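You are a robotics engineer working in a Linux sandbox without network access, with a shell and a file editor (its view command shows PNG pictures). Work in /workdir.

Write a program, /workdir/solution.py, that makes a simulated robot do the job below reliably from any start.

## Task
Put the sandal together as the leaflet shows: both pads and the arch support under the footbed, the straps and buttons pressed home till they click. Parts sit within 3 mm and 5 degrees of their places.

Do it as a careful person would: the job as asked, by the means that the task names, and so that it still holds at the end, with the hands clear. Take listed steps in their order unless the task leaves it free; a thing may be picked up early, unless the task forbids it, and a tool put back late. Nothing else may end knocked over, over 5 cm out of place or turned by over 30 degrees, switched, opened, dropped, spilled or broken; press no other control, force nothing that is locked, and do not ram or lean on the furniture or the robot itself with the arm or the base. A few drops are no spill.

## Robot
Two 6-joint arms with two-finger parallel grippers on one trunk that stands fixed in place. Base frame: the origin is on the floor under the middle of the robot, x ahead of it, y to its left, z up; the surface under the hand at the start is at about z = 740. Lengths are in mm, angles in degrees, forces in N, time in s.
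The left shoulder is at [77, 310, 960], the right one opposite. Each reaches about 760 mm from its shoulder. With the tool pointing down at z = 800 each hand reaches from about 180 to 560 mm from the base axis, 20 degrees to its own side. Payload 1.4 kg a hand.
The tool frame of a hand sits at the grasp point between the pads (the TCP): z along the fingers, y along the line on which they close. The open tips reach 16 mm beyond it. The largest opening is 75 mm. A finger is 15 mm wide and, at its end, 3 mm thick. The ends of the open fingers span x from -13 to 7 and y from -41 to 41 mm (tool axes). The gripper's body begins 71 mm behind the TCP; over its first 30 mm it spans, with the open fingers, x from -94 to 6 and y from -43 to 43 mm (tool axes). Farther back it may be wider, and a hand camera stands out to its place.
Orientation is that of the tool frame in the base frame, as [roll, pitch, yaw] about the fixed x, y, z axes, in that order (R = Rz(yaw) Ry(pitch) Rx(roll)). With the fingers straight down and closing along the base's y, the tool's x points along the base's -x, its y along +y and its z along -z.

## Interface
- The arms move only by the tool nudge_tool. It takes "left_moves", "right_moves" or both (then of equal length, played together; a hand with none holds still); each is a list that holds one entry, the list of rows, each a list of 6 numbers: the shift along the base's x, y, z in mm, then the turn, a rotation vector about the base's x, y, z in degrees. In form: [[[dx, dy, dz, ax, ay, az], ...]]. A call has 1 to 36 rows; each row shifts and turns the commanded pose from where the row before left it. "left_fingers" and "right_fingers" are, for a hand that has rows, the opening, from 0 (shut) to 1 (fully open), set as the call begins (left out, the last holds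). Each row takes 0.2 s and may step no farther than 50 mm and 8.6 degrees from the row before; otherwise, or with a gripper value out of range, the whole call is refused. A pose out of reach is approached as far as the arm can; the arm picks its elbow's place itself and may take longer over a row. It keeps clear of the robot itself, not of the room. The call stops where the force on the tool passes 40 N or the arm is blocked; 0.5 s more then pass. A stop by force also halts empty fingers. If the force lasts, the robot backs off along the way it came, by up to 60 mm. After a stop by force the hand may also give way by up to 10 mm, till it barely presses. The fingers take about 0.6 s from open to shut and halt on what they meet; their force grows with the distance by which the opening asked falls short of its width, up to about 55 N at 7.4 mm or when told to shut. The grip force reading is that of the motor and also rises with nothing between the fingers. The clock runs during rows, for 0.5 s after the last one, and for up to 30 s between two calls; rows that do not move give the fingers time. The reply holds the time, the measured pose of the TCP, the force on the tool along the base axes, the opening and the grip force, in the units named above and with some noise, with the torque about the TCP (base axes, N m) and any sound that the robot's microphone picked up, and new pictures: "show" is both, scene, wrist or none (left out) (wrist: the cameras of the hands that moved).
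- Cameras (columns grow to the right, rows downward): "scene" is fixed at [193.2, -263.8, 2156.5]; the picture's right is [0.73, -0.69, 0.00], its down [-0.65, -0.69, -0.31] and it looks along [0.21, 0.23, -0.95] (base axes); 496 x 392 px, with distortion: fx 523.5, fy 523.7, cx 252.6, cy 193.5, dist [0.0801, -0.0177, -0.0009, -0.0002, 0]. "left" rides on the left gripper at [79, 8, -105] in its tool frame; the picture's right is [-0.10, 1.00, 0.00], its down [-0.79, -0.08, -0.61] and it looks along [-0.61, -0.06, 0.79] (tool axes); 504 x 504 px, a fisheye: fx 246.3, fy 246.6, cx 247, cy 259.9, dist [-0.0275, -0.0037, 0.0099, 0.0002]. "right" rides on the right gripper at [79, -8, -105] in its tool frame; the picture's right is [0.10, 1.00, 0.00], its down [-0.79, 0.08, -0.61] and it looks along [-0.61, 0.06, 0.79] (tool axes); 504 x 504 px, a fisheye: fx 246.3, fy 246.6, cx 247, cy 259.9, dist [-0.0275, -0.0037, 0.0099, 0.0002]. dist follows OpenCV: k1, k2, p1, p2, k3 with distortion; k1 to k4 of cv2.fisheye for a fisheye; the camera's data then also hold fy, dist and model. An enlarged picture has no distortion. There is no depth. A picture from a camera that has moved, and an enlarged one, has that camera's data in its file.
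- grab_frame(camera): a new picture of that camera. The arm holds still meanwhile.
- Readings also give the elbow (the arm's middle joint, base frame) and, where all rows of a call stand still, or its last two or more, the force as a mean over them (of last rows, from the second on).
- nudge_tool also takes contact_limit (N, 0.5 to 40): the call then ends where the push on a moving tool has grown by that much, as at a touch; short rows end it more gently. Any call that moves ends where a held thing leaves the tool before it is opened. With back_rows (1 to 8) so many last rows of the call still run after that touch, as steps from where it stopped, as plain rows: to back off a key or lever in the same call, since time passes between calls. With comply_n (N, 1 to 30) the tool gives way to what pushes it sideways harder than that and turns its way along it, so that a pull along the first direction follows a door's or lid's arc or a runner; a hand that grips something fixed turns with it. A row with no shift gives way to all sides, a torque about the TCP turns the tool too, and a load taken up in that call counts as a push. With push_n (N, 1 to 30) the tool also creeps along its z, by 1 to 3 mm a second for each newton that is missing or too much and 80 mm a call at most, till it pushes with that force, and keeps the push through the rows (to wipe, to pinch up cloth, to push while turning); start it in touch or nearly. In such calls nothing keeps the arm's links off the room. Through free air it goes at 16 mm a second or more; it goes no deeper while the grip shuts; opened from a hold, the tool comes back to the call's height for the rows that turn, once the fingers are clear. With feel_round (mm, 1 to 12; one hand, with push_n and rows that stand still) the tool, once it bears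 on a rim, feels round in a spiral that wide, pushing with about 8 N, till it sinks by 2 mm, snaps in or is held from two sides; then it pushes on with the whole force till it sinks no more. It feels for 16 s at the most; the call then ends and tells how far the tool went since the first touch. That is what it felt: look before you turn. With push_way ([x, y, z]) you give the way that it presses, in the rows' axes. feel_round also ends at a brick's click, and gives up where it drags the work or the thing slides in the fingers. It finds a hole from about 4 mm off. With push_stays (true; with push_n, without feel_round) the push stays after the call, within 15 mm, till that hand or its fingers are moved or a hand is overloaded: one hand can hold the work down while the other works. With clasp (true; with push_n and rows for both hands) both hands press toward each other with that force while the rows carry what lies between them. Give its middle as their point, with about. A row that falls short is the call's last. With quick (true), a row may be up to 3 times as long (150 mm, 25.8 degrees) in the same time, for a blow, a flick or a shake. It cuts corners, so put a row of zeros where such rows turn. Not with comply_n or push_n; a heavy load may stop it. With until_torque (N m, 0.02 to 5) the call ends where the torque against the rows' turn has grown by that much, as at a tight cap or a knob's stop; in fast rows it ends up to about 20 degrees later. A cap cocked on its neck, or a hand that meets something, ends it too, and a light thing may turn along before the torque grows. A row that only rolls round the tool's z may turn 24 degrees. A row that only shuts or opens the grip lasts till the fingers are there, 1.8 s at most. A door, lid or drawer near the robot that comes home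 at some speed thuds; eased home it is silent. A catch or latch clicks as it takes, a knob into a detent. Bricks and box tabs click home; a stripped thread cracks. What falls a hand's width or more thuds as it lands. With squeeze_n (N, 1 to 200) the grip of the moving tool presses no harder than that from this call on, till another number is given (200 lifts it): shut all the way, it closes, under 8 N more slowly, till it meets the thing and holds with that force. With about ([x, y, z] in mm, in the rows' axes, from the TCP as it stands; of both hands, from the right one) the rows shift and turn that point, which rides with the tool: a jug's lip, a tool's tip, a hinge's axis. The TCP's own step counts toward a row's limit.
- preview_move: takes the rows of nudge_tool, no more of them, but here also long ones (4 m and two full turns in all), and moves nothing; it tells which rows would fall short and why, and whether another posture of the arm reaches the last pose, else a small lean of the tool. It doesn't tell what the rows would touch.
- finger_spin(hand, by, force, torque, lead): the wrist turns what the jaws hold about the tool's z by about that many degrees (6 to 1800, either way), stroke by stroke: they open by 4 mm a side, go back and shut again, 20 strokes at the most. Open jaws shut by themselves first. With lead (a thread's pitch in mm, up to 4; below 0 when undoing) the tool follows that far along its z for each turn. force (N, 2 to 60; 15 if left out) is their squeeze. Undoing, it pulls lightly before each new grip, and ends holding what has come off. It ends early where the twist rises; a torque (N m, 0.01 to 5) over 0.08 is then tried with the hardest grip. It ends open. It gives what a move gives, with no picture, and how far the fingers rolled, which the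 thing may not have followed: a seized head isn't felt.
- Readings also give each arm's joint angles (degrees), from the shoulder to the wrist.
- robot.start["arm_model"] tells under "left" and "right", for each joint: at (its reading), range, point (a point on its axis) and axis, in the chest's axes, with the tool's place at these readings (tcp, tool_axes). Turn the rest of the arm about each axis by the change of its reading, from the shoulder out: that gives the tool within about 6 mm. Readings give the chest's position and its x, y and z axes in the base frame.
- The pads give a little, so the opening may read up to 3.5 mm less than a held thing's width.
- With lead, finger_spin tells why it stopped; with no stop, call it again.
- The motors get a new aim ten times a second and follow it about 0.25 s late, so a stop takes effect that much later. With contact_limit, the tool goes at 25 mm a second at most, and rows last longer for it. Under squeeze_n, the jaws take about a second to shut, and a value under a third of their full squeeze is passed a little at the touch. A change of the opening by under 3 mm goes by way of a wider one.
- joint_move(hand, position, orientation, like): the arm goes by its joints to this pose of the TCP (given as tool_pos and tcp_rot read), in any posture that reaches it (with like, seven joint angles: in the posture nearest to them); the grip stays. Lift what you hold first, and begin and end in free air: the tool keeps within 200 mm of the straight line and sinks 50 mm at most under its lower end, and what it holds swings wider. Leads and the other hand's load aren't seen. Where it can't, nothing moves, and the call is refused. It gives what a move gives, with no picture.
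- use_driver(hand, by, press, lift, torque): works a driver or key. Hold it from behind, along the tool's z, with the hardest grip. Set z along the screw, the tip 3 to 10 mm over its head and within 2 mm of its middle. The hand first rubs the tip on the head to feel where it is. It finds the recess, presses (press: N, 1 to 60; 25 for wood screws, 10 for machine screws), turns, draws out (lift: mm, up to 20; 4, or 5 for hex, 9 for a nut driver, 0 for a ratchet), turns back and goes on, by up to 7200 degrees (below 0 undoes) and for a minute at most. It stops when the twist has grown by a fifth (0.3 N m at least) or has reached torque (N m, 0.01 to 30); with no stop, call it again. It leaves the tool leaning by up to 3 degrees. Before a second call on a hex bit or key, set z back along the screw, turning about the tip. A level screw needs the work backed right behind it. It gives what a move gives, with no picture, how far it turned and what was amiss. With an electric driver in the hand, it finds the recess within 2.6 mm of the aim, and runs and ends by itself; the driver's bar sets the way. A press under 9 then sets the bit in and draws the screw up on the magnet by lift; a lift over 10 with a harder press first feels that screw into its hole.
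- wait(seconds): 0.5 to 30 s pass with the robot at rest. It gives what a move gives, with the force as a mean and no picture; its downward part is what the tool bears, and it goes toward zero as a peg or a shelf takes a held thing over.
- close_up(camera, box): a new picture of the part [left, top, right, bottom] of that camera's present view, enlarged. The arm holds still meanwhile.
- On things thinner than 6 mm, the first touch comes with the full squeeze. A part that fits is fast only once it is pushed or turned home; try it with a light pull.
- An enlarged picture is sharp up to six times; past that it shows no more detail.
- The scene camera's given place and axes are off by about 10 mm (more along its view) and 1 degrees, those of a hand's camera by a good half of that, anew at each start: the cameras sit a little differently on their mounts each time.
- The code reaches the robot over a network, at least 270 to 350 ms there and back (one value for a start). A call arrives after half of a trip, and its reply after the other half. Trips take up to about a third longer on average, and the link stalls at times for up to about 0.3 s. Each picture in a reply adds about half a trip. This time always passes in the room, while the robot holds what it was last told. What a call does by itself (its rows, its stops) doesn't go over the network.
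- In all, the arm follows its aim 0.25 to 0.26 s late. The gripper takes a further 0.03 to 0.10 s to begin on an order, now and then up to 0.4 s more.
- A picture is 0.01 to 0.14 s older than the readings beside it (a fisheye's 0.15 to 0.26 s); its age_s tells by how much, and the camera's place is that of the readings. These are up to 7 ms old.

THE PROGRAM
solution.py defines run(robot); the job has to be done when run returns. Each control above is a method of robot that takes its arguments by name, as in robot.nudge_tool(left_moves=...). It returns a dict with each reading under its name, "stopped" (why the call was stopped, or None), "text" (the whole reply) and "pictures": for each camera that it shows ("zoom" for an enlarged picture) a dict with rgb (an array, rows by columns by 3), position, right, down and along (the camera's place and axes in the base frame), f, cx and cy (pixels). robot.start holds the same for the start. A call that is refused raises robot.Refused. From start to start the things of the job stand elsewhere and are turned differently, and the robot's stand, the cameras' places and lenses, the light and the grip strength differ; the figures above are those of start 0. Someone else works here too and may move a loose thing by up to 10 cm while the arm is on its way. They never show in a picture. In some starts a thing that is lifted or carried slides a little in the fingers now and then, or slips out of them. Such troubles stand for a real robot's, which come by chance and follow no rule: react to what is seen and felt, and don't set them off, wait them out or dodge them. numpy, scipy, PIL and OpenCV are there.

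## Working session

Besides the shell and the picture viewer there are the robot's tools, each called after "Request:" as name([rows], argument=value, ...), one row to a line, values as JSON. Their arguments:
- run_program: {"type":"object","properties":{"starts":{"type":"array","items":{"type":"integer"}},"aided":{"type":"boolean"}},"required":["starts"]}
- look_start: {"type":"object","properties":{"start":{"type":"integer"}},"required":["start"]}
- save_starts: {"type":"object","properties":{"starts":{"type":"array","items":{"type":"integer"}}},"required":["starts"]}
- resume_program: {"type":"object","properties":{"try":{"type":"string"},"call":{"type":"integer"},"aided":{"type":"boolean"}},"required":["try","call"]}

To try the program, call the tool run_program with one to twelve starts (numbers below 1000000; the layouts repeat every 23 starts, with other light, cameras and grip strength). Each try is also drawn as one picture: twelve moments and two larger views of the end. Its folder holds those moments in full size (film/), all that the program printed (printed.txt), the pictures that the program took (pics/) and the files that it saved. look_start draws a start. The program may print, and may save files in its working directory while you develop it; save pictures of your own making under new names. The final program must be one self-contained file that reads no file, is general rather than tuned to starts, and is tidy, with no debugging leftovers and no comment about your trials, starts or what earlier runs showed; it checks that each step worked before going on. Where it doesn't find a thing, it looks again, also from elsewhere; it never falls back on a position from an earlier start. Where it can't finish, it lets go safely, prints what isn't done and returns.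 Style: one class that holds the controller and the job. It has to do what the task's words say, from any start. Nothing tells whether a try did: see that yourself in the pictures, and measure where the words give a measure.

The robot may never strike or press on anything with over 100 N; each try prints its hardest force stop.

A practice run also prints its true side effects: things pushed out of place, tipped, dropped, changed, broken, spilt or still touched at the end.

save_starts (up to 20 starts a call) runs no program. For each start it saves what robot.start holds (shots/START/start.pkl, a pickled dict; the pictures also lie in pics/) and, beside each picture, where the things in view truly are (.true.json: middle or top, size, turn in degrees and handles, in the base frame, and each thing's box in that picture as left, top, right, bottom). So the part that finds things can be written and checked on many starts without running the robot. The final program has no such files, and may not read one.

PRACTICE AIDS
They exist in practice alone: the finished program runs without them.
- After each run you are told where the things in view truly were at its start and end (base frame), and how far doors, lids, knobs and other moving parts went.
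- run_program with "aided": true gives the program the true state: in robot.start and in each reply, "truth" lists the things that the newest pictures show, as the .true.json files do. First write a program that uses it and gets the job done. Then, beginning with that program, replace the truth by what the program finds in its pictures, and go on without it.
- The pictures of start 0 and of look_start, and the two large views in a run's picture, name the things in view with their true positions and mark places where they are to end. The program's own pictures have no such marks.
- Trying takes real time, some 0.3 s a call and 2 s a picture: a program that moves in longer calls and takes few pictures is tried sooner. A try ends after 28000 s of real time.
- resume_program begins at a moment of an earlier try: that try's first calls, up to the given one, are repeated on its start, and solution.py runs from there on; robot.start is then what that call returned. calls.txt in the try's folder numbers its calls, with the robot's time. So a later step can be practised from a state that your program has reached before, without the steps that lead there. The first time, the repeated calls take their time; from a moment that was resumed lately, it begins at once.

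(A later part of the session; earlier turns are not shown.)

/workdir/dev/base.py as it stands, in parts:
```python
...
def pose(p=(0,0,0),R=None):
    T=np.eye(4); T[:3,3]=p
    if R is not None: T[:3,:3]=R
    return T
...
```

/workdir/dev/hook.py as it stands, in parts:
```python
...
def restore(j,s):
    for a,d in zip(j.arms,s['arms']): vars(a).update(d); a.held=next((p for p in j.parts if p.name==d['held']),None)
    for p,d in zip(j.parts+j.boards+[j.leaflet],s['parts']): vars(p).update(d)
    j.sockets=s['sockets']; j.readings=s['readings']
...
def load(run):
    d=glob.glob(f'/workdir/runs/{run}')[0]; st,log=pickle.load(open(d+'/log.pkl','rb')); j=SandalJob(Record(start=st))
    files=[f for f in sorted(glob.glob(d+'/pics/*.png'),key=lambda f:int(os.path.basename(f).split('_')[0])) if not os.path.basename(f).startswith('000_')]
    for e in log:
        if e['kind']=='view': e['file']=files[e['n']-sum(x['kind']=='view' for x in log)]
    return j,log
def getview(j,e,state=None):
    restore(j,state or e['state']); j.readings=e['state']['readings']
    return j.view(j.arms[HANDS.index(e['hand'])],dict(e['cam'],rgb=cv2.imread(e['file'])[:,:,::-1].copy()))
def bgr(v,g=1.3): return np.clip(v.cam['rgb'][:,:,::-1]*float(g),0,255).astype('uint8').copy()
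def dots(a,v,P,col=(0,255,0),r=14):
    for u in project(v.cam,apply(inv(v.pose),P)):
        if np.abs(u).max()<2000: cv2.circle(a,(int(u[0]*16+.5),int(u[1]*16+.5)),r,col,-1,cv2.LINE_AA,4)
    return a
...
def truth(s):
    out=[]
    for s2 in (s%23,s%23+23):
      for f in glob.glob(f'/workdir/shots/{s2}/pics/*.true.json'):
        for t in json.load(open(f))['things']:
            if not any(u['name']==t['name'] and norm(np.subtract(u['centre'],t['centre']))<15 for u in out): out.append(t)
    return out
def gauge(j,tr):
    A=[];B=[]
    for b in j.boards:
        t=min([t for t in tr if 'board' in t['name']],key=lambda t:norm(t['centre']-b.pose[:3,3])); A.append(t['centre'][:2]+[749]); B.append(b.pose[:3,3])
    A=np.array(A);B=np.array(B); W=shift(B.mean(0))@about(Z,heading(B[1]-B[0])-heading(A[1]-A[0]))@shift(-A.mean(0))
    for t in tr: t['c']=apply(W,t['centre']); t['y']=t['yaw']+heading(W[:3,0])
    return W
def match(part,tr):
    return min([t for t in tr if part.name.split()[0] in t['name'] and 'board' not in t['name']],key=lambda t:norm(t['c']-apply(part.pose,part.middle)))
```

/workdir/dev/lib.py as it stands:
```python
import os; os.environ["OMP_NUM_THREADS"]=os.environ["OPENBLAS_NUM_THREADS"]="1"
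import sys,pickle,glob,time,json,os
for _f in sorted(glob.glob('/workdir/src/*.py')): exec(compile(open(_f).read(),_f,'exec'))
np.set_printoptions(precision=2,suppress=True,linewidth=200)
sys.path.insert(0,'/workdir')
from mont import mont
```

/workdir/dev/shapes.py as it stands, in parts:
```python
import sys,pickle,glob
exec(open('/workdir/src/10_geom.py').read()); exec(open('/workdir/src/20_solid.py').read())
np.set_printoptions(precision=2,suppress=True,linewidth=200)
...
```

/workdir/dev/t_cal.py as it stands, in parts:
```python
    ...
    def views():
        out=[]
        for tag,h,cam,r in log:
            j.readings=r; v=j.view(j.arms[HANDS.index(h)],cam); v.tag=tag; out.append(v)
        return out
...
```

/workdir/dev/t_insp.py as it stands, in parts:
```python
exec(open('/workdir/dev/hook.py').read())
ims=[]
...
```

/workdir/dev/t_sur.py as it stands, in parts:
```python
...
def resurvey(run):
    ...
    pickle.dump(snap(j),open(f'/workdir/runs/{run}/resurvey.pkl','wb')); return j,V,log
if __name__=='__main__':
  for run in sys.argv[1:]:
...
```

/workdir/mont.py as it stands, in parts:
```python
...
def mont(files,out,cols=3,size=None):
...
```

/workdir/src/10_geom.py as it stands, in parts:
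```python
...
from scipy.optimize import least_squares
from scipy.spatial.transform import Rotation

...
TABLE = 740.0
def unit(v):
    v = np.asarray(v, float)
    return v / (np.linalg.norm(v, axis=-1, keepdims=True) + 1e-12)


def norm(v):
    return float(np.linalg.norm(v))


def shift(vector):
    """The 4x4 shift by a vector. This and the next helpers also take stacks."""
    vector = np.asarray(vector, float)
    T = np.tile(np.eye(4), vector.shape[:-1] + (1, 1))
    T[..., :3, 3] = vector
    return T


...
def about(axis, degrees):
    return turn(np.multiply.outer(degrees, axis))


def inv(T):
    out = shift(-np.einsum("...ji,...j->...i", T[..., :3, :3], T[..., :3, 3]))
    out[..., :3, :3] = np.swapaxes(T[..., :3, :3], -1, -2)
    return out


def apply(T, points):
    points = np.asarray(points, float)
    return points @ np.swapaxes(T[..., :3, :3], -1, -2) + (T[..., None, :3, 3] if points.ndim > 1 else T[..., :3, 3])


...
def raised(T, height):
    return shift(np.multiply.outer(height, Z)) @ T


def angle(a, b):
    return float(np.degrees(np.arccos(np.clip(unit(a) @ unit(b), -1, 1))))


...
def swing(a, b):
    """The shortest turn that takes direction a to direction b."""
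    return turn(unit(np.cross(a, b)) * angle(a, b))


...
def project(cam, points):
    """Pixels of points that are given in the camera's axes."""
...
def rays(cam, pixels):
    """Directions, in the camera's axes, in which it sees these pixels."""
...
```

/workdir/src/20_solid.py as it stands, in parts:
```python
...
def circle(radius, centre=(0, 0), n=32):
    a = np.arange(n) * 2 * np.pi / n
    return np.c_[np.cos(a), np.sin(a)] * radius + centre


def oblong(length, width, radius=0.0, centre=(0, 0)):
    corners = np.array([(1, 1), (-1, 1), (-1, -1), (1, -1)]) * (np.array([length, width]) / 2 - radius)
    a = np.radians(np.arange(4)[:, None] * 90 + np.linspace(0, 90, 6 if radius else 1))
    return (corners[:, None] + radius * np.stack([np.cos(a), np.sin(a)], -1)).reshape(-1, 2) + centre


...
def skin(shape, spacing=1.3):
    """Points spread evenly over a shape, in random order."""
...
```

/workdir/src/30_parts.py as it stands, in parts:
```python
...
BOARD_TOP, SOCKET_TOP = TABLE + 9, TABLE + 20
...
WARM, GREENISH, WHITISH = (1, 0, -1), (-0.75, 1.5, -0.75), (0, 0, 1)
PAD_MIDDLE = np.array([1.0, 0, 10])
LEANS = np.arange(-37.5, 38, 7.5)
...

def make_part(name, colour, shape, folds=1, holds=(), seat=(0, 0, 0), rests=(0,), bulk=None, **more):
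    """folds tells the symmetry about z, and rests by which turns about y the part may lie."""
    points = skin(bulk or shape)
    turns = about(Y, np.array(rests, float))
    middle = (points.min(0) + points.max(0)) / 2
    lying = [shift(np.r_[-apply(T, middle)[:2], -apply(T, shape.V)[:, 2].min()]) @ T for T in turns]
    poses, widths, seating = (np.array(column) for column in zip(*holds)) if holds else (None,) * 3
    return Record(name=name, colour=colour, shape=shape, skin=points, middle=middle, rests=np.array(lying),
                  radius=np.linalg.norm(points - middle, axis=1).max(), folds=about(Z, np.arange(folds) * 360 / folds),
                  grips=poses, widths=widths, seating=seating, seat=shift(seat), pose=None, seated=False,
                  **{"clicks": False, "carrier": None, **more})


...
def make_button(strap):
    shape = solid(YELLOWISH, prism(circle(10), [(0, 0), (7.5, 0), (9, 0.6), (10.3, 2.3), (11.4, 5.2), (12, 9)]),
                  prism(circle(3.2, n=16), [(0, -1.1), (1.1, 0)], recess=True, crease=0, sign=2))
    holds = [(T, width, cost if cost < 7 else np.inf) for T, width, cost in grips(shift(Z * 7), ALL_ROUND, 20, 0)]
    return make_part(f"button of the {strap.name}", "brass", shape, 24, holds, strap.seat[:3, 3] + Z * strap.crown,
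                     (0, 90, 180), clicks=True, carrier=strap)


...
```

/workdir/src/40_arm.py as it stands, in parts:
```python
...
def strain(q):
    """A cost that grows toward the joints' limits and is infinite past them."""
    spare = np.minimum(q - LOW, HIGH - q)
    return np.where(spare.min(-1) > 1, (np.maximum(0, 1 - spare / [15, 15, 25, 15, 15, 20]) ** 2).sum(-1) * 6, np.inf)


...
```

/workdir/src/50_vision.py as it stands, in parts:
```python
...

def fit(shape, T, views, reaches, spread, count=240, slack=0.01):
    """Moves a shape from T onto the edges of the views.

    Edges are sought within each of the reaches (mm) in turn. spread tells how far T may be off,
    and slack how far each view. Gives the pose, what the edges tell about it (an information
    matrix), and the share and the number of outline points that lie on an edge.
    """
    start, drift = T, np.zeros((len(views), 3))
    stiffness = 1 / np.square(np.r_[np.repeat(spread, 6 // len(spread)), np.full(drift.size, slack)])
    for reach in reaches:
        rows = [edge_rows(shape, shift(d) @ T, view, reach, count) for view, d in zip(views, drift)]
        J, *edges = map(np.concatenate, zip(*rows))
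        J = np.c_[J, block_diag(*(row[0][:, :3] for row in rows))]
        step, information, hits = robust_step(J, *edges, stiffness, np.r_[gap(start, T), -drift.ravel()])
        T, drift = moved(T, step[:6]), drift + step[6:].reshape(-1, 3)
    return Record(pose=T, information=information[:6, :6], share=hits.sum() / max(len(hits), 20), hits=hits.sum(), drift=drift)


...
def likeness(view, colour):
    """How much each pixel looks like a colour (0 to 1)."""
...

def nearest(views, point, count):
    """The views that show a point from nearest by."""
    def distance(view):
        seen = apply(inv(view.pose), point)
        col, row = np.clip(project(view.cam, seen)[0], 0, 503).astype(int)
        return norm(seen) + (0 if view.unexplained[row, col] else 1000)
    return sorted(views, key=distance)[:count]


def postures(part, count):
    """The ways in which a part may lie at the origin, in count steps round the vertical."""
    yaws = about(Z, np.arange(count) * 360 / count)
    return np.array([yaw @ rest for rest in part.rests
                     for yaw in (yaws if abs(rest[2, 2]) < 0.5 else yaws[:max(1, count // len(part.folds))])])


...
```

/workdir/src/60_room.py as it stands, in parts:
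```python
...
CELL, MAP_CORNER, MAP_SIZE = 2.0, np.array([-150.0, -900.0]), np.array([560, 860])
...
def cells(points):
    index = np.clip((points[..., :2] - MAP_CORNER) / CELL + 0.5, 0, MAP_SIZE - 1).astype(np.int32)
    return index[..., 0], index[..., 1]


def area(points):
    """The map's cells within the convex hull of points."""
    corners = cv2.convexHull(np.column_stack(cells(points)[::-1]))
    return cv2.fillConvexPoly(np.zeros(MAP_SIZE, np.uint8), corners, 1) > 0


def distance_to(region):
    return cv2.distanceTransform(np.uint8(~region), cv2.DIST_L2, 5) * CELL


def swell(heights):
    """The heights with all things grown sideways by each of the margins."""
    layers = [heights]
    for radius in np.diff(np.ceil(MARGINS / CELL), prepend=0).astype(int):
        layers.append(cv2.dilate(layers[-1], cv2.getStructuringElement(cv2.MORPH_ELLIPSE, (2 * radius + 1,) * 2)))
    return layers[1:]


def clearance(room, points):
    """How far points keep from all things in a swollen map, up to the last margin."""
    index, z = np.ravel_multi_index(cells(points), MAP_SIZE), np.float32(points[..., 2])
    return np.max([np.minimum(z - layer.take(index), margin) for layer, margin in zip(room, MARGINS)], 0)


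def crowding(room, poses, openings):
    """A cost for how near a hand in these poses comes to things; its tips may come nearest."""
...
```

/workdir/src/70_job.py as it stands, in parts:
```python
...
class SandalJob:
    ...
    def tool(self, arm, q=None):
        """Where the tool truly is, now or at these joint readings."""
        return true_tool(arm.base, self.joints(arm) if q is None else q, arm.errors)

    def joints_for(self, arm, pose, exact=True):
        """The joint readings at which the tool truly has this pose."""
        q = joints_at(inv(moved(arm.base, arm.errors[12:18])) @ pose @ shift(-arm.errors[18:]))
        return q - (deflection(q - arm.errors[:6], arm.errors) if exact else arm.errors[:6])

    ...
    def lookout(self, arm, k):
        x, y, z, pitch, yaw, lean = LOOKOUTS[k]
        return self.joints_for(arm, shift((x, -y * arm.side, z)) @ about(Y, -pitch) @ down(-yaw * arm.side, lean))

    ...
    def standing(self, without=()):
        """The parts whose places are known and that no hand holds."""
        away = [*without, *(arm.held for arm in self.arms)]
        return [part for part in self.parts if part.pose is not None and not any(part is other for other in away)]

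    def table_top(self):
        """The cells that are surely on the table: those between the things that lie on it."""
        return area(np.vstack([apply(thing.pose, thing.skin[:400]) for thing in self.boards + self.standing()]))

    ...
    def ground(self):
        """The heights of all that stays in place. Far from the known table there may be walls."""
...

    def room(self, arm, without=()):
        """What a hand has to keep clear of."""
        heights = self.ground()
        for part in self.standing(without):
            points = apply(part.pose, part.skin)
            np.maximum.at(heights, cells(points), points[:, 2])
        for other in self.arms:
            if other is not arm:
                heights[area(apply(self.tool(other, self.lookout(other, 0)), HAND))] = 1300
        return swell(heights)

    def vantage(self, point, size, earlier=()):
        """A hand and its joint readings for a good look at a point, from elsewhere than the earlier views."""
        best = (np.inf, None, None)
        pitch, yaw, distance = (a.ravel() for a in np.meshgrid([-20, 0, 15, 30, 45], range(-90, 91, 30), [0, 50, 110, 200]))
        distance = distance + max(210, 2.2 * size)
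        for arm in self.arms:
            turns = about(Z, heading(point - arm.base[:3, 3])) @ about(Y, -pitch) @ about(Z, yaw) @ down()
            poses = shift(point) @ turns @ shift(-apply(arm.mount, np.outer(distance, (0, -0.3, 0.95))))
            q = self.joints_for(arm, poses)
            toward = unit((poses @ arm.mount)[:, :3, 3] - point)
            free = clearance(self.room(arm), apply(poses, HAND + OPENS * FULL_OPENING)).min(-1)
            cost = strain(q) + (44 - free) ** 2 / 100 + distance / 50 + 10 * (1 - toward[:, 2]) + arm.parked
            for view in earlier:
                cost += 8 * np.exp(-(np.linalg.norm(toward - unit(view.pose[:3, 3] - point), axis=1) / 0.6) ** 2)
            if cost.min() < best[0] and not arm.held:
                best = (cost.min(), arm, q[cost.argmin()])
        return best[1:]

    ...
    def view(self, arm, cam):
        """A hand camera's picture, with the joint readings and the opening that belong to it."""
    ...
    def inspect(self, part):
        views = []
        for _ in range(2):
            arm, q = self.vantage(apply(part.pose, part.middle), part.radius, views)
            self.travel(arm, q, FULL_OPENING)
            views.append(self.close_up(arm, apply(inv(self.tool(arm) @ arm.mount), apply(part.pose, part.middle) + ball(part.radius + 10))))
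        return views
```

View /workdir/pics/a.png

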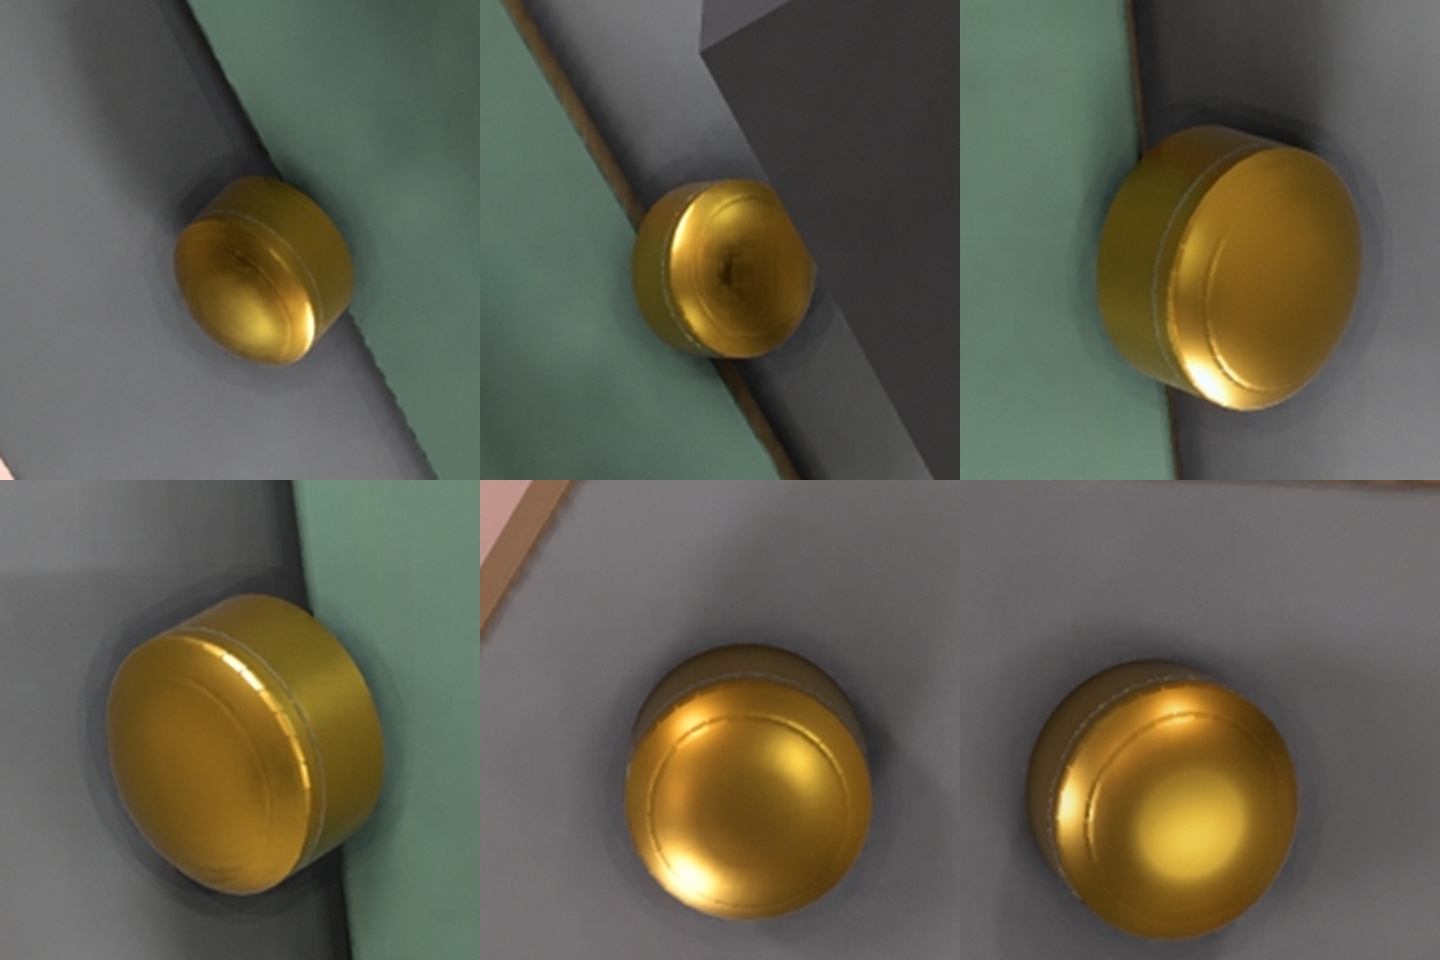

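```bash
cd /workdir && python3 - <<'E'
p='src/50_vision.py'; s=open(p).read()
s=s.replace("def fit(shape, T, views, reaches, spread, count=240, slack=0.01):","def fit(shape, T, views, reaches, spread, count=240, slack=0.01, drift=0.0):")
s=s.replace("start, drift = T, np.zeros((len(views), 3))","start, drift = T, np.zeros((len(views), 3)) + drift")
s=s.replace('''def nearest(''','''def centring(part, T, view):
    """The shift across the line of sight that brings a small part onto the nearest patch of its colour."""
    middle = apply(inv(view.pose) @ T, part.middle)
    pixel, radius = project(view.cam, middle)[0], part.radius * view.cam["f"] / norm(middle)
    spots = np.argwhere((likeness(view, part.colour) > 0.5) & (view.mask == 0))[:, ::-1]
    for _ in range(6):
        near = spots[np.linalg.norm(spots - pixel, axis=1) < 1.2 * radius]
        pixel = near.mean(0) if len(near) else pixel
    return view.pose[:3, :3] @ (rays(view.cam, pixel)[0] * norm(middle) - middle)


def fit_closely(part, T, views, any_way=False):
    """Fits a part to enlarged views. With any_way, a small part may also lie on its side or its back."""
    small, starts = part.radius < 30, [T]
    drift = np.array([centring(part, T, view) for view in views]) if small else 0.0
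    if small and any_way:
        tilts = [0, 180] + [40, 90, 140] * 6 if len(part.rests) > 1 else [0] + [25] * 6
        turns = about(Z, np.arange(len(tilts)) * 60.0 // 3) @ about(Y, np.array(tilts, float))
        starts = shift(apply(T, part.middle)) @ turns @ shift(-part.middle)
    reaches = (3, 2, 2, 1.5, 1, 0.7) if small else (8, 6, 4, 3, 2, 1.5, 1, 0.7)
    fits = [fit(part.shape, start, views, reaches, (8, 20), 140, 3, drift) for start in starts]
    return max(fits, key=lambda found: found.share)


def nearest(''')
open(p,'w').write(s)

p='src/30_parts.py'; s=open(p).read()
s=s.replace("[(0, 0), (7.5, 0), (9, 0.6), (10.3, 2.3), (11.4, 5.2), (12, 9)]","[(0, 0), (8, 0), (9.4, 0.9), (10.4, 2.3), (11.5, 5.5), (12, 9)]")
s=s.replace('''    poses, widths, seating = (np''','''    holds = [hold for hold in holds if hold[2] < np.inf] + apart(points, [hold for hold in holds if hold[2] == np.inf])
    poses, widths, seating = (np''')
s=s.replace('''def make_part(''','''def apart(points, holds):
    """Those holds in which the opened hand keeps clear of the part's own points."""
    tree = cKDTree(points)
    return [(T, width, cost) for T, width, cost in holds
            if min(tree.query(apply(T @ shift(-Z * back), HAND + OPENS * (width + LEEWAY)), distance_upper_bound=5)[0].min()
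                   for back in (0, 6, 15)) > 3]


def make_part(''')
s=s.replace("PAD_MIDDLE =","LEEWAY = 10.0  # by which the fingers open wider than a part\nPAD_MIDDLE =")
open(p,'w').write(s)
p='src/10_geom.py'; s=open(p).read()
s=s.replace("from scipy.spatial.transform","from scipy.spatial import cKDTree\nfrom scipy.spatial.transform")
open(p,'w').write(s)

p='src/60_room.py'; s=open(p).read()
s=s.replace('''def swell(''','''def on_map(heights, points):
    np.maximum.at(heights, cells(points), points[:, 2])


def swell(''')
open(p,'w').write(s)

p='src/70_job.py'; s=open(p).read()
i=s.index("    def room(self"); k=s.index("    def vantage(")
s=s[:i]+'''    def heights(self, without=()):
        heights = self.ground()
        for part in self.standing(without):
            on_map(heights, apply(part.pose, part.skin))
        return heights

    def room(self, arm, without=()):
        """What a hand has to keep clear of, the other hand in its waiting place included."""
        heights = self.heights(without)
        other = self.arms[arm is self.arms[0]]
        heights[area(apply(self.tool(other, self.lookout(other, 0)), HAND))] = 1300
        return swell(heights)

    def settled(self, part, T):
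        """A measured pose, raised or lowered till the part rests on what is under it."""
        points = apply(T, part.skin)
        under = cv2.erode(self.heights([part]), np.ones((5, 5)))
        return raised(T, np.clip((under[cells(points)] - points[:, 2]).max(), -10, 6))

'''+s[k:]
s=s.replace('''            free = clearance(self.room(arm), apply(poses, HAND + OPENS * FULL_OPENING)).min(-1)
            cost = strain(q) + (44 - free) ** 2 / 100''','''            room = self.room(arm, [part])
            free = clearance(room, apply(poses, HAND + OPENS * FULL_OPENING)).min(-1)
            sight = clearance(room, point + toward[:, None] * np.outer(distance, np.linspace(0.12, 0.9, 25))[..., None]).min(-1)
            cost = strain(q) + (44 - free) ** 2 / 100 + 10 * np.clip(1 - sight / 12, 0, 2)''')
s=s.replace('''    def vantage(self, point, size, earlier=()):
        """A hand and its joint readings for a good look at a point, from elsewhere than the earlier views."""
        best = (np.inf, None, None)
''','''    def vantage(self, part, earlier=()):
        """A hand and its joint readings for a good look at a part, from elsewhere than the earlier views."""
        best, point = (np.inf, None, None), apply(part.pose, part.middle)
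''').replace("max(210, 2.2 * size)","max(210, 2.2 * part.radius)").replace("self.vantage(apply(part.pose, part.middle), part.radius, views)","self.vantage(part, views)")
s=s.replace("RISES =","APPROACH = 35.0  # from how far back a hand comes to a part, or with it to its place\nREGRIP = 14.0  # the cost of setting a part down on its way\nRISES =")
s=s.rstrip()+'''

    # ------------------------------------------------------------ planning

    def efforts(self, part, poses, arm, grips=None, widths=None, room=None):
        """What it costs a hand to hold a part in each of the poses, by each grip, turned by each symmetry."""
        grips, widths = (part.grips, part.widths) if grips is None else (grips, widths)
        local = part.folds[None] @ grips[:, None]
        costs = np.full((len(poses), *local.shape[:2]), np.inf)
        lowest = (poses[:, 2, :] @ (local @ np.c_[HAND[::9], np.ones(len(HAND[::9]))].T)).min(-1)
        at = np.nonzero(np.moveaxis(lowest, -1, 0) > TABLE)
        tools, openings = poses[at[0]] @ local[at[1:]], np.minimum(widths[at[1]] + LEEWAY, FULL_OPENING)
        cost = np.zeros(len(tools))
        stages = tools, tools @ shift(-APPROACH * Z), raised(tools, APPROACH * 0.7)
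        for stage in stages:
            ok = cost < np.inf
            cost[ok] += strain(self.joints_for(arm, stage[ok], exact=len(tools) < 20000)) / 2 if ok.any() else 0
        for stage in stages[:2] if room is not None else ():
            ok = cost < np.inf
            cost[ok] += crowding(room, stage[ok], openings[ok])
        costs[at] = cost
        return costs

    def resting(self, part, spots, count, heights):
        """The poses at these spots in which a part lies level on the table or a board, with room round it."""
        poses = postures(part, count)
        outlines = apply(poses, part.skin[:150]) * [1, 1, 0]
        kernel = np.ones((11, 11))
        high, low = cv2.dilate(heights, kernel), cv2.erode(np.where(self.table_top(), heights, 0), kernel)
        under = cells(spots[:, None, None] + outlines)
        top = high[under].max(-1)
        spot, posture = np.nonzero((top - low[under].min(-1) < 1) & (top < BOARD_TOP + 1))
        return shift(spots[spot] * [1, 1, 0] + np.outer(top[spot, posture], Z)) @ poses[posture]

    def stopovers(self, part, reserved=None):
        """Poses for setting a part down: near each hand and between both, away from other things."""
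        heights = self.heights([part])
        if reserved is not None:
            heights[reserved] = 1000
        spots = np.argwhere(self.table_top()[::8, ::8]) * 8 * CELL + MAP_CORNER
        poses = self.resting(part, np.c_[spots, np.zeros(len(spots))], 12, heights)
        middles = apply(poses, part.middle)[:, :2].round()
        spare = distance_to(heights > BOARD_TOP + 1)[cells(middles)] - part.radius
        reach = [np.abs(np.linalg.norm(middles - arm.base[:2, 3], axis=1) - 350) for arm in self.arms]
        taken = np.zeros(len(poses), bool)
        for cost in *reach, np.maximum(*reach):
            cost = cost + 1.5 * np.maximum(0, 70 - spare)
            for _ in range(3 if len(poses) else 0):
                distance = np.linalg.norm(middles - middles[cost.argmin()], axis=1)
                taken |= distance < 2
                cost = np.where(distance < 45, np.inf, cost)
        return poses[taken]

    def prospects(self, part, goals, costs, seating, reserved=None):
        """Where a held part may go, what the rest of its way costs from there, and so from each grip of each hand."""
        places = np.concatenate([goals, self.stopovers(part, reserved)])
        rooms = [self.room(arm, [part]) for arm in self.arms]
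        efforts = np.stack([self.efforts(part, places, arm, room=room).min(-1) for arm, room in zip(self.arms, rooms)], 1)
        at_goals, at_stops = efforts[:len(goals)], efforts[len(goals):]
        onward = (at_goals + costs[:, None, None]).min(0, initial=np.inf) + seating
        for _ in range(3):
            rest = (at_stops + onward).min((1, 2)) + REGRIP
            onward = np.minimum(onward, (at_stops + rest[:, None, None]).min(0, initial=np.inf))
        picks = np.array([self.efforts(part, part.pose[None], arm, room=room)[0] for arm, room in zip(self.arms, rooms)])
        return Record(places=places, rest=np.r_[costs, rest], goals=len(goals), picks=picks + onward[..., None], plain=picks)
'''
open(p,'w').write(s)
E
sed -i 's/^        F=\[fit.*/        f=fit_closely(p,p.pose,V,True); p.pose=f.pose/' dev/t_insp.py; python3 dev/t_insp.py hee,bal,but 012_start115 012_start116 013_start112 013_start120
cat > dev/t_feas.py <<'E'
exec(open('/workdir/dev/hook.py').read())
t=time.process_time(); j=SandalJob(Record(start=pickle.load(open('/workdir/shots/0/start.pkl','rb')))); print([len(p.grips) for p in j.parts],time.process_time()-t)
for f in sorted(glob.glob('/workdir/runs/*/resurvey.pkl'),key=lambda f:int(f.split('start')[1].split('/')[0])%23):
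    s=int(f.split('start')[1].split('/')[0]); restore(j,pickle.load(open(f,'rb'))); tr=truth(s); gauge(j,tr); o='%2d'%(s%23)
    for p in j.parts:
        if p.radius<40 and match(p,tr)['tilt']<1: c=apply(p.pose,p.middle); p.pose=shift(c)@swing(p.pose[:3,2],Z)@shift(-p.pose[:3,3])@p.pose@shift(-p.middle)
        p.pose=j.settled(p,p.pose)
    for p in j.parts:
        o+=' %s '%p.name[:3]+'/'.join('%.0f'%j.efforts(p,p.pose[None],a,room=j.room(a,[p])).min() for a in j.arms).replace('inf','-')
    print(o)
E
python3 dev/t_feas.py
```

```text
012_start115 | hee 3/+4 t0/0 s1.00 dr1.7 | bal 3/+6 t0/0 s0.98 dr0.7 | but 2/+6 t1/0 s0.90 dr2.8 | but 3/+5 t0/0 s0.86 dr6.1
012_start116 | hee 2/+5 t0/0 s0.99 dr2.6 | bal 1/+4 t0/0 s0.99 dr3.5 | but 2/+6 t1/0 s0.91 dr2.8 | but 2/+5 t0/0 s0.84 dr4.1
013_start112 | hee 0/+2 t0/0 s1.00 dr3.2 | bal 2/+2 t0/0 s0.99 dr2.6 | but 2/+3 t36/39 s0.94 dr2.1 | but 3/+4 t38/40 s0.90 dr1.6
013_start120 | hee 1/+6 t0/0 s0.99 dr4.3 | bal 1/+4 t0/0 s0.97 dr0.8 | but 1/+7 t0/0 s0.88 dr2.3 | but 1/+0 t0/0 s0.00 dr0.0
[22, 11, 22, 11, 22, 59, 69, 108, 48, 48] 0.7199785219999999
 0 out -/- hee 1/- arc 0/- bal 0/0 foo 1/- toe -/0 mid 1/0 ins -/0 but -/5 but -/5
 1 out -/0 hee 0/0 arc 0/0 bal 0/0 foo 0/- toe -/0 mid -/0 ins -/0 but -/5 but -/5
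 5 out 0/0 hee -/0 arc 0/- bal 0/0 foo 0/- toe -/0 mid -/0 ins -/4 but -/5 but -/7
 8 out 0/0 hee 0/0 arc 0/0 bal 0/- foo 0/- toe -/0 mid -/0 ins -/0 but -/8 but -/5
 9 out -/0 hee 0/0 arc 0/0 bal 0/- foo -/- toe -/3 mid -/0 ins -/- but -/5 but -/5
10 out -/0 hee 6/5 arc -/0 bal 0/0 foo -/- toe -/1 mid 0/0 ins -/0 but -/3 but 14/8
11 out -/0 hee 6/6 arc -/2 bal 0/0 foo 0/- toe -/- mid -/0 ins -/0 but -/5 but -/-
12 out -/- hee 0/0 arc 0/- bal 0/- foo 0/- toe -/0 mid -/0 ins -/0 but 6/- but -/5
13 out 0/0 hee 6/- arc 0/- bal 0/0 foo 0/- toe -/0 mid -/0 ins -/0 but -/5 but -/5
14 out 0/0 hee 0/0 arc 0/- bal 0/0 foo 0/- toe -/0 mid -/- ins -/0 but -/5 but -/5
15 out 5/0 hee 0/- arc 0/- bal 0/- foo 0/0 toe -/0 mid -/0 ins -/0 but -/7 but -/5
16 out -/- hee 0/0 arc 0/0 bal 0/0 foo 0/- toe -/0 mid -/0 ins -/0 but -/5 but -/5
17 out -/0 hee 5/- arc -/- bal 0/- foo 0/- toe -/0 mid -/- ins -/0 but 6/5 but -/5
18 out -/- hee 0/- arc 0/- bal 0/0 foo -/- toe -/0 mid -/0 ins -/0 but 5/5 but 8/1
19 out -/0 hee 0/0 arc 0/0 bal 0/0 foo 2/0 toe -/0 mid -/0 ins -/0 but -/5 but -/5
20 out 0/0 hee 0/0 arc 1/- bal 0/- foo 0/- toe -/0 mid -/0 ins -/0 but -/- but -/2
```

```bash
cd /workdir && sed -i 's/grips(shift(Z \* 7), ALL_ROUND, 20, 0)/grips(shift(Z * 8), ALL_ROUND, 20, 0)/' src/30_parts.py && cat > dev/t_feas.py <<'E'
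exec(open('/workdir/dev/hook.py').read())
j=SandalJob(Record(start=pickle.load(open('/workdir/shots/0/start.pkl','rb'))))
def layouts():
  for f in sorted(glob.glob('/workdir/runs/*/resurvey.pkl'),key=lambda f:int(f.split('start')[1].split('/')[0])%23):
    s=int(f.split('start')[1].split('/')[0]); restore(j,pickle.load(open(f,'rb'))); tr=truth(s); gauge(j,tr)
    for p in j.parts:
        if p.radius<40 and match(p,tr)['tilt']<1: c=apply(p.pose,p.middle); p.pose=shift(c)@swing(p.pose[:3,2],Z)@shift(-p.pose[:3,3])@p.pose@shift(-p.middle)
        p.pose=j.settled(p,p.pose)
    yield s%23
if __name__=='__main__':
  ims=[]
  for s in layouts():
    for p in j.parts:
        if min(j.efforts(p,p.pose[None],a,room=j.room(a,[p])).min() for a in j.arms)<9: continue
        c=apply(p.pose,p.middle); a=min(j.arms,key=lambda a:norm((a.base[:3,3]-c)[:2])); r=(c-a.base[:3,3])*[1,1,0]
        print(s,p.name[:7],c.round(),'r%d'%norm(r),'x-axis off radial %d'%min(angle(p.pose[:3,0],r),angle(-p.pose[:3,0],r)),'tilt%d'%angle(p.pose[:3,2],Z),'noroom %.1f'%j.efforts(p,p.pose[None],a).min())
        H=j.heights(); im=cv2.applyColorMap(np.uint8(np.clip(np.sqrt(np.maximum(H-740,0))*25,0,255)),cv2.COLORMAP_TURBO); i,k=cells(c)
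        cv2.circle(im,(int(k),int(i)),3,(255,255,255),-1); cv2.line(im,(int(k),int(i)),tuple(int(x) for x in cells(c-unit(r)*150)[::-1]),(255,255,255))
        im=cv2.getRectSubPix(im,(200,200),(float(k),float(i)))[::-1,::-1].copy(); cv2.putText(im,f'{s} {p.name[:5]}',(3,14),0,.5,(255,255,255)); ims.append(im)
  mont(ims,'/workdir/pics/a.png',5,300)
E
python3 dev/t_feas.py
```

```text
0 outsole [611. -62. 750.] r600 x-axis off radial 62 tilt0 noroom inf
9 footbed [626. 168. 757.] r580 x-axis off radial 86 tilt8 noroom inf
9 instep  [ 660. -332.  783.] r601 x-axis off radial 37 tilt1 noroom inf
10 footbed [619. -61. 759.] r608 x-axis off radial 71 tilt0 noroom inf
11 toe str [ 633. -533.  771.] r618 x-axis off radial 53 tilt4 noroom inf
12 outsole [627.  -9. 750.] r637 x-axis off radial 63 tilt0 noroom inf
14 middle  [ 668. -127.  776.] r632 x-axis off radial 10 tilt1 noroom inf
16 outsole [ 669. -143.  750.] r629 x-axis off radial 84 tilt0 noroom inf
17 arch su [618. 143. 754.] r579 x-axis off radial 62 tilt13 noroom inf
17 middle  [ 644. -272.  782.] r584 x-axis off radial 36 tilt3 noroom inf
18 outsole [586.   3. 751.] r603 x-axis off radial 58 tilt1 noroom 6.6
18 footbed [621. 294. 761.] r560 x-axis off radial 85 tilt1 noroom inf
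20 button  [ 183. -385.  751.] r149 x-axis off radial 35 tilt7 noroom 0.0
```

View /workdir/pics/a.png

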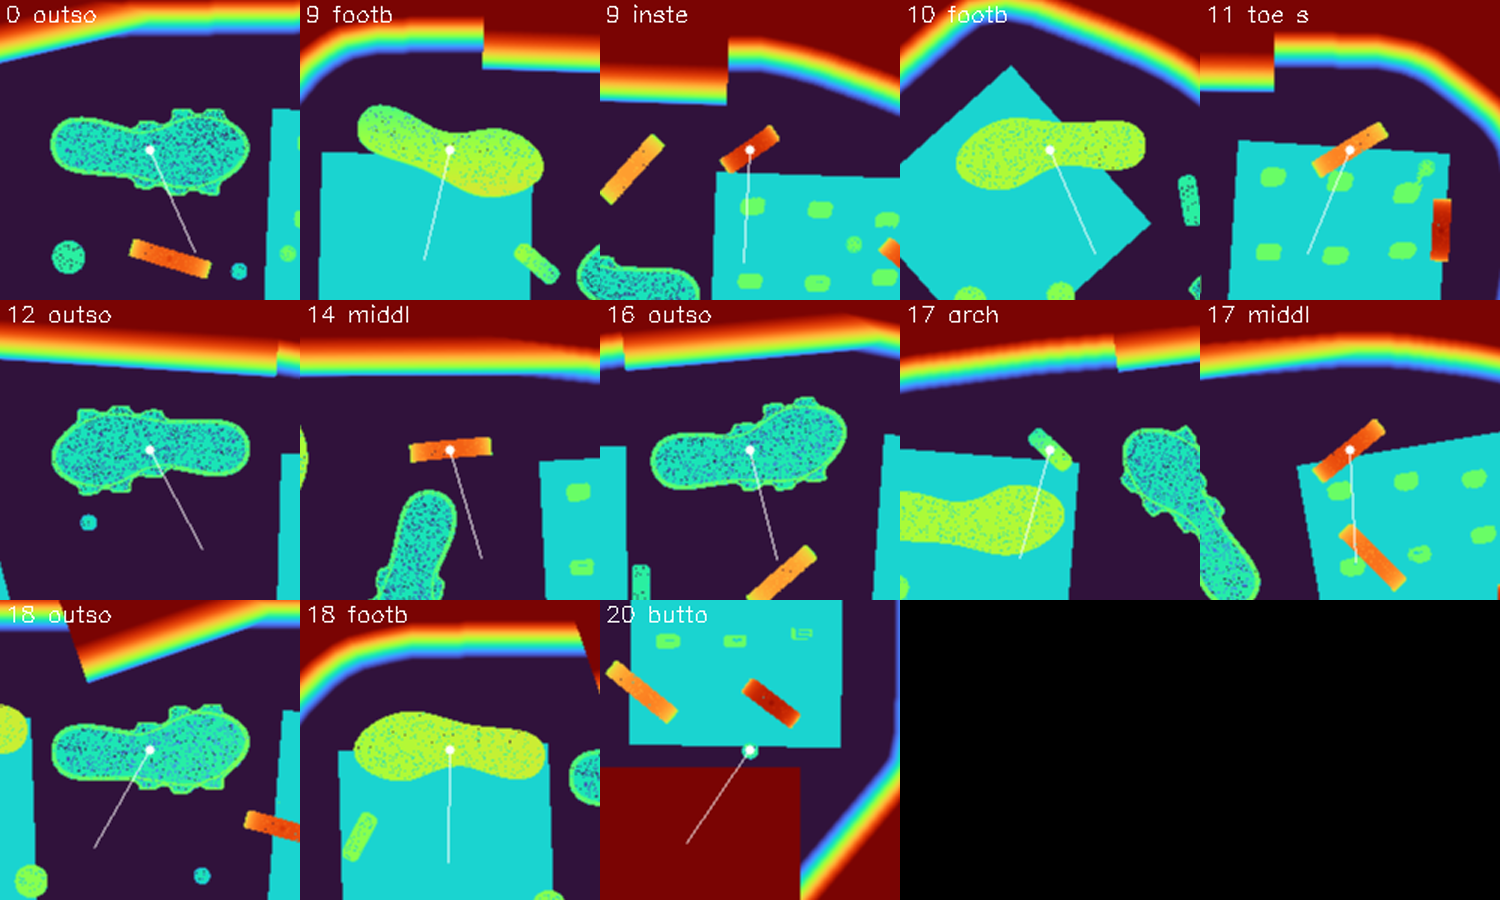

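```bash
cd /workdir && cat > dev/t1.py <<'E'
exec(open('/workdir/dev/hook.py').read())
ims=[]
j,log=load('013_start112'); st=pickle.load(open('/workdir/runs/013_start112/resurvey.pkl','rb'))
E=[e for e in log if e['kind']=='view' and 'picture' in e['by']]
lo,hi=CHEST
for k in (7,8,9,12,13,2):
    v=getview(j,E[k],st); a=bgr(v,1.8)
    for z,col in((lo[2],(0,255,255)),(hi[2],(255,0,255))):
        P=np.c_[oblong(*(hi-lo)[:2],0,(lo+hi)[:2]/2),np.full(4,z)]+j.chest
        dots(a,v,np.vstack([np.linspace(P[i],P[i-1],60) for i in range(4)]),col,18)
    ims.append(a)
mont(ims,'/workdir/pics/a.png',3)
E
python3 dev/t1.py
```

```text
(no output)
```

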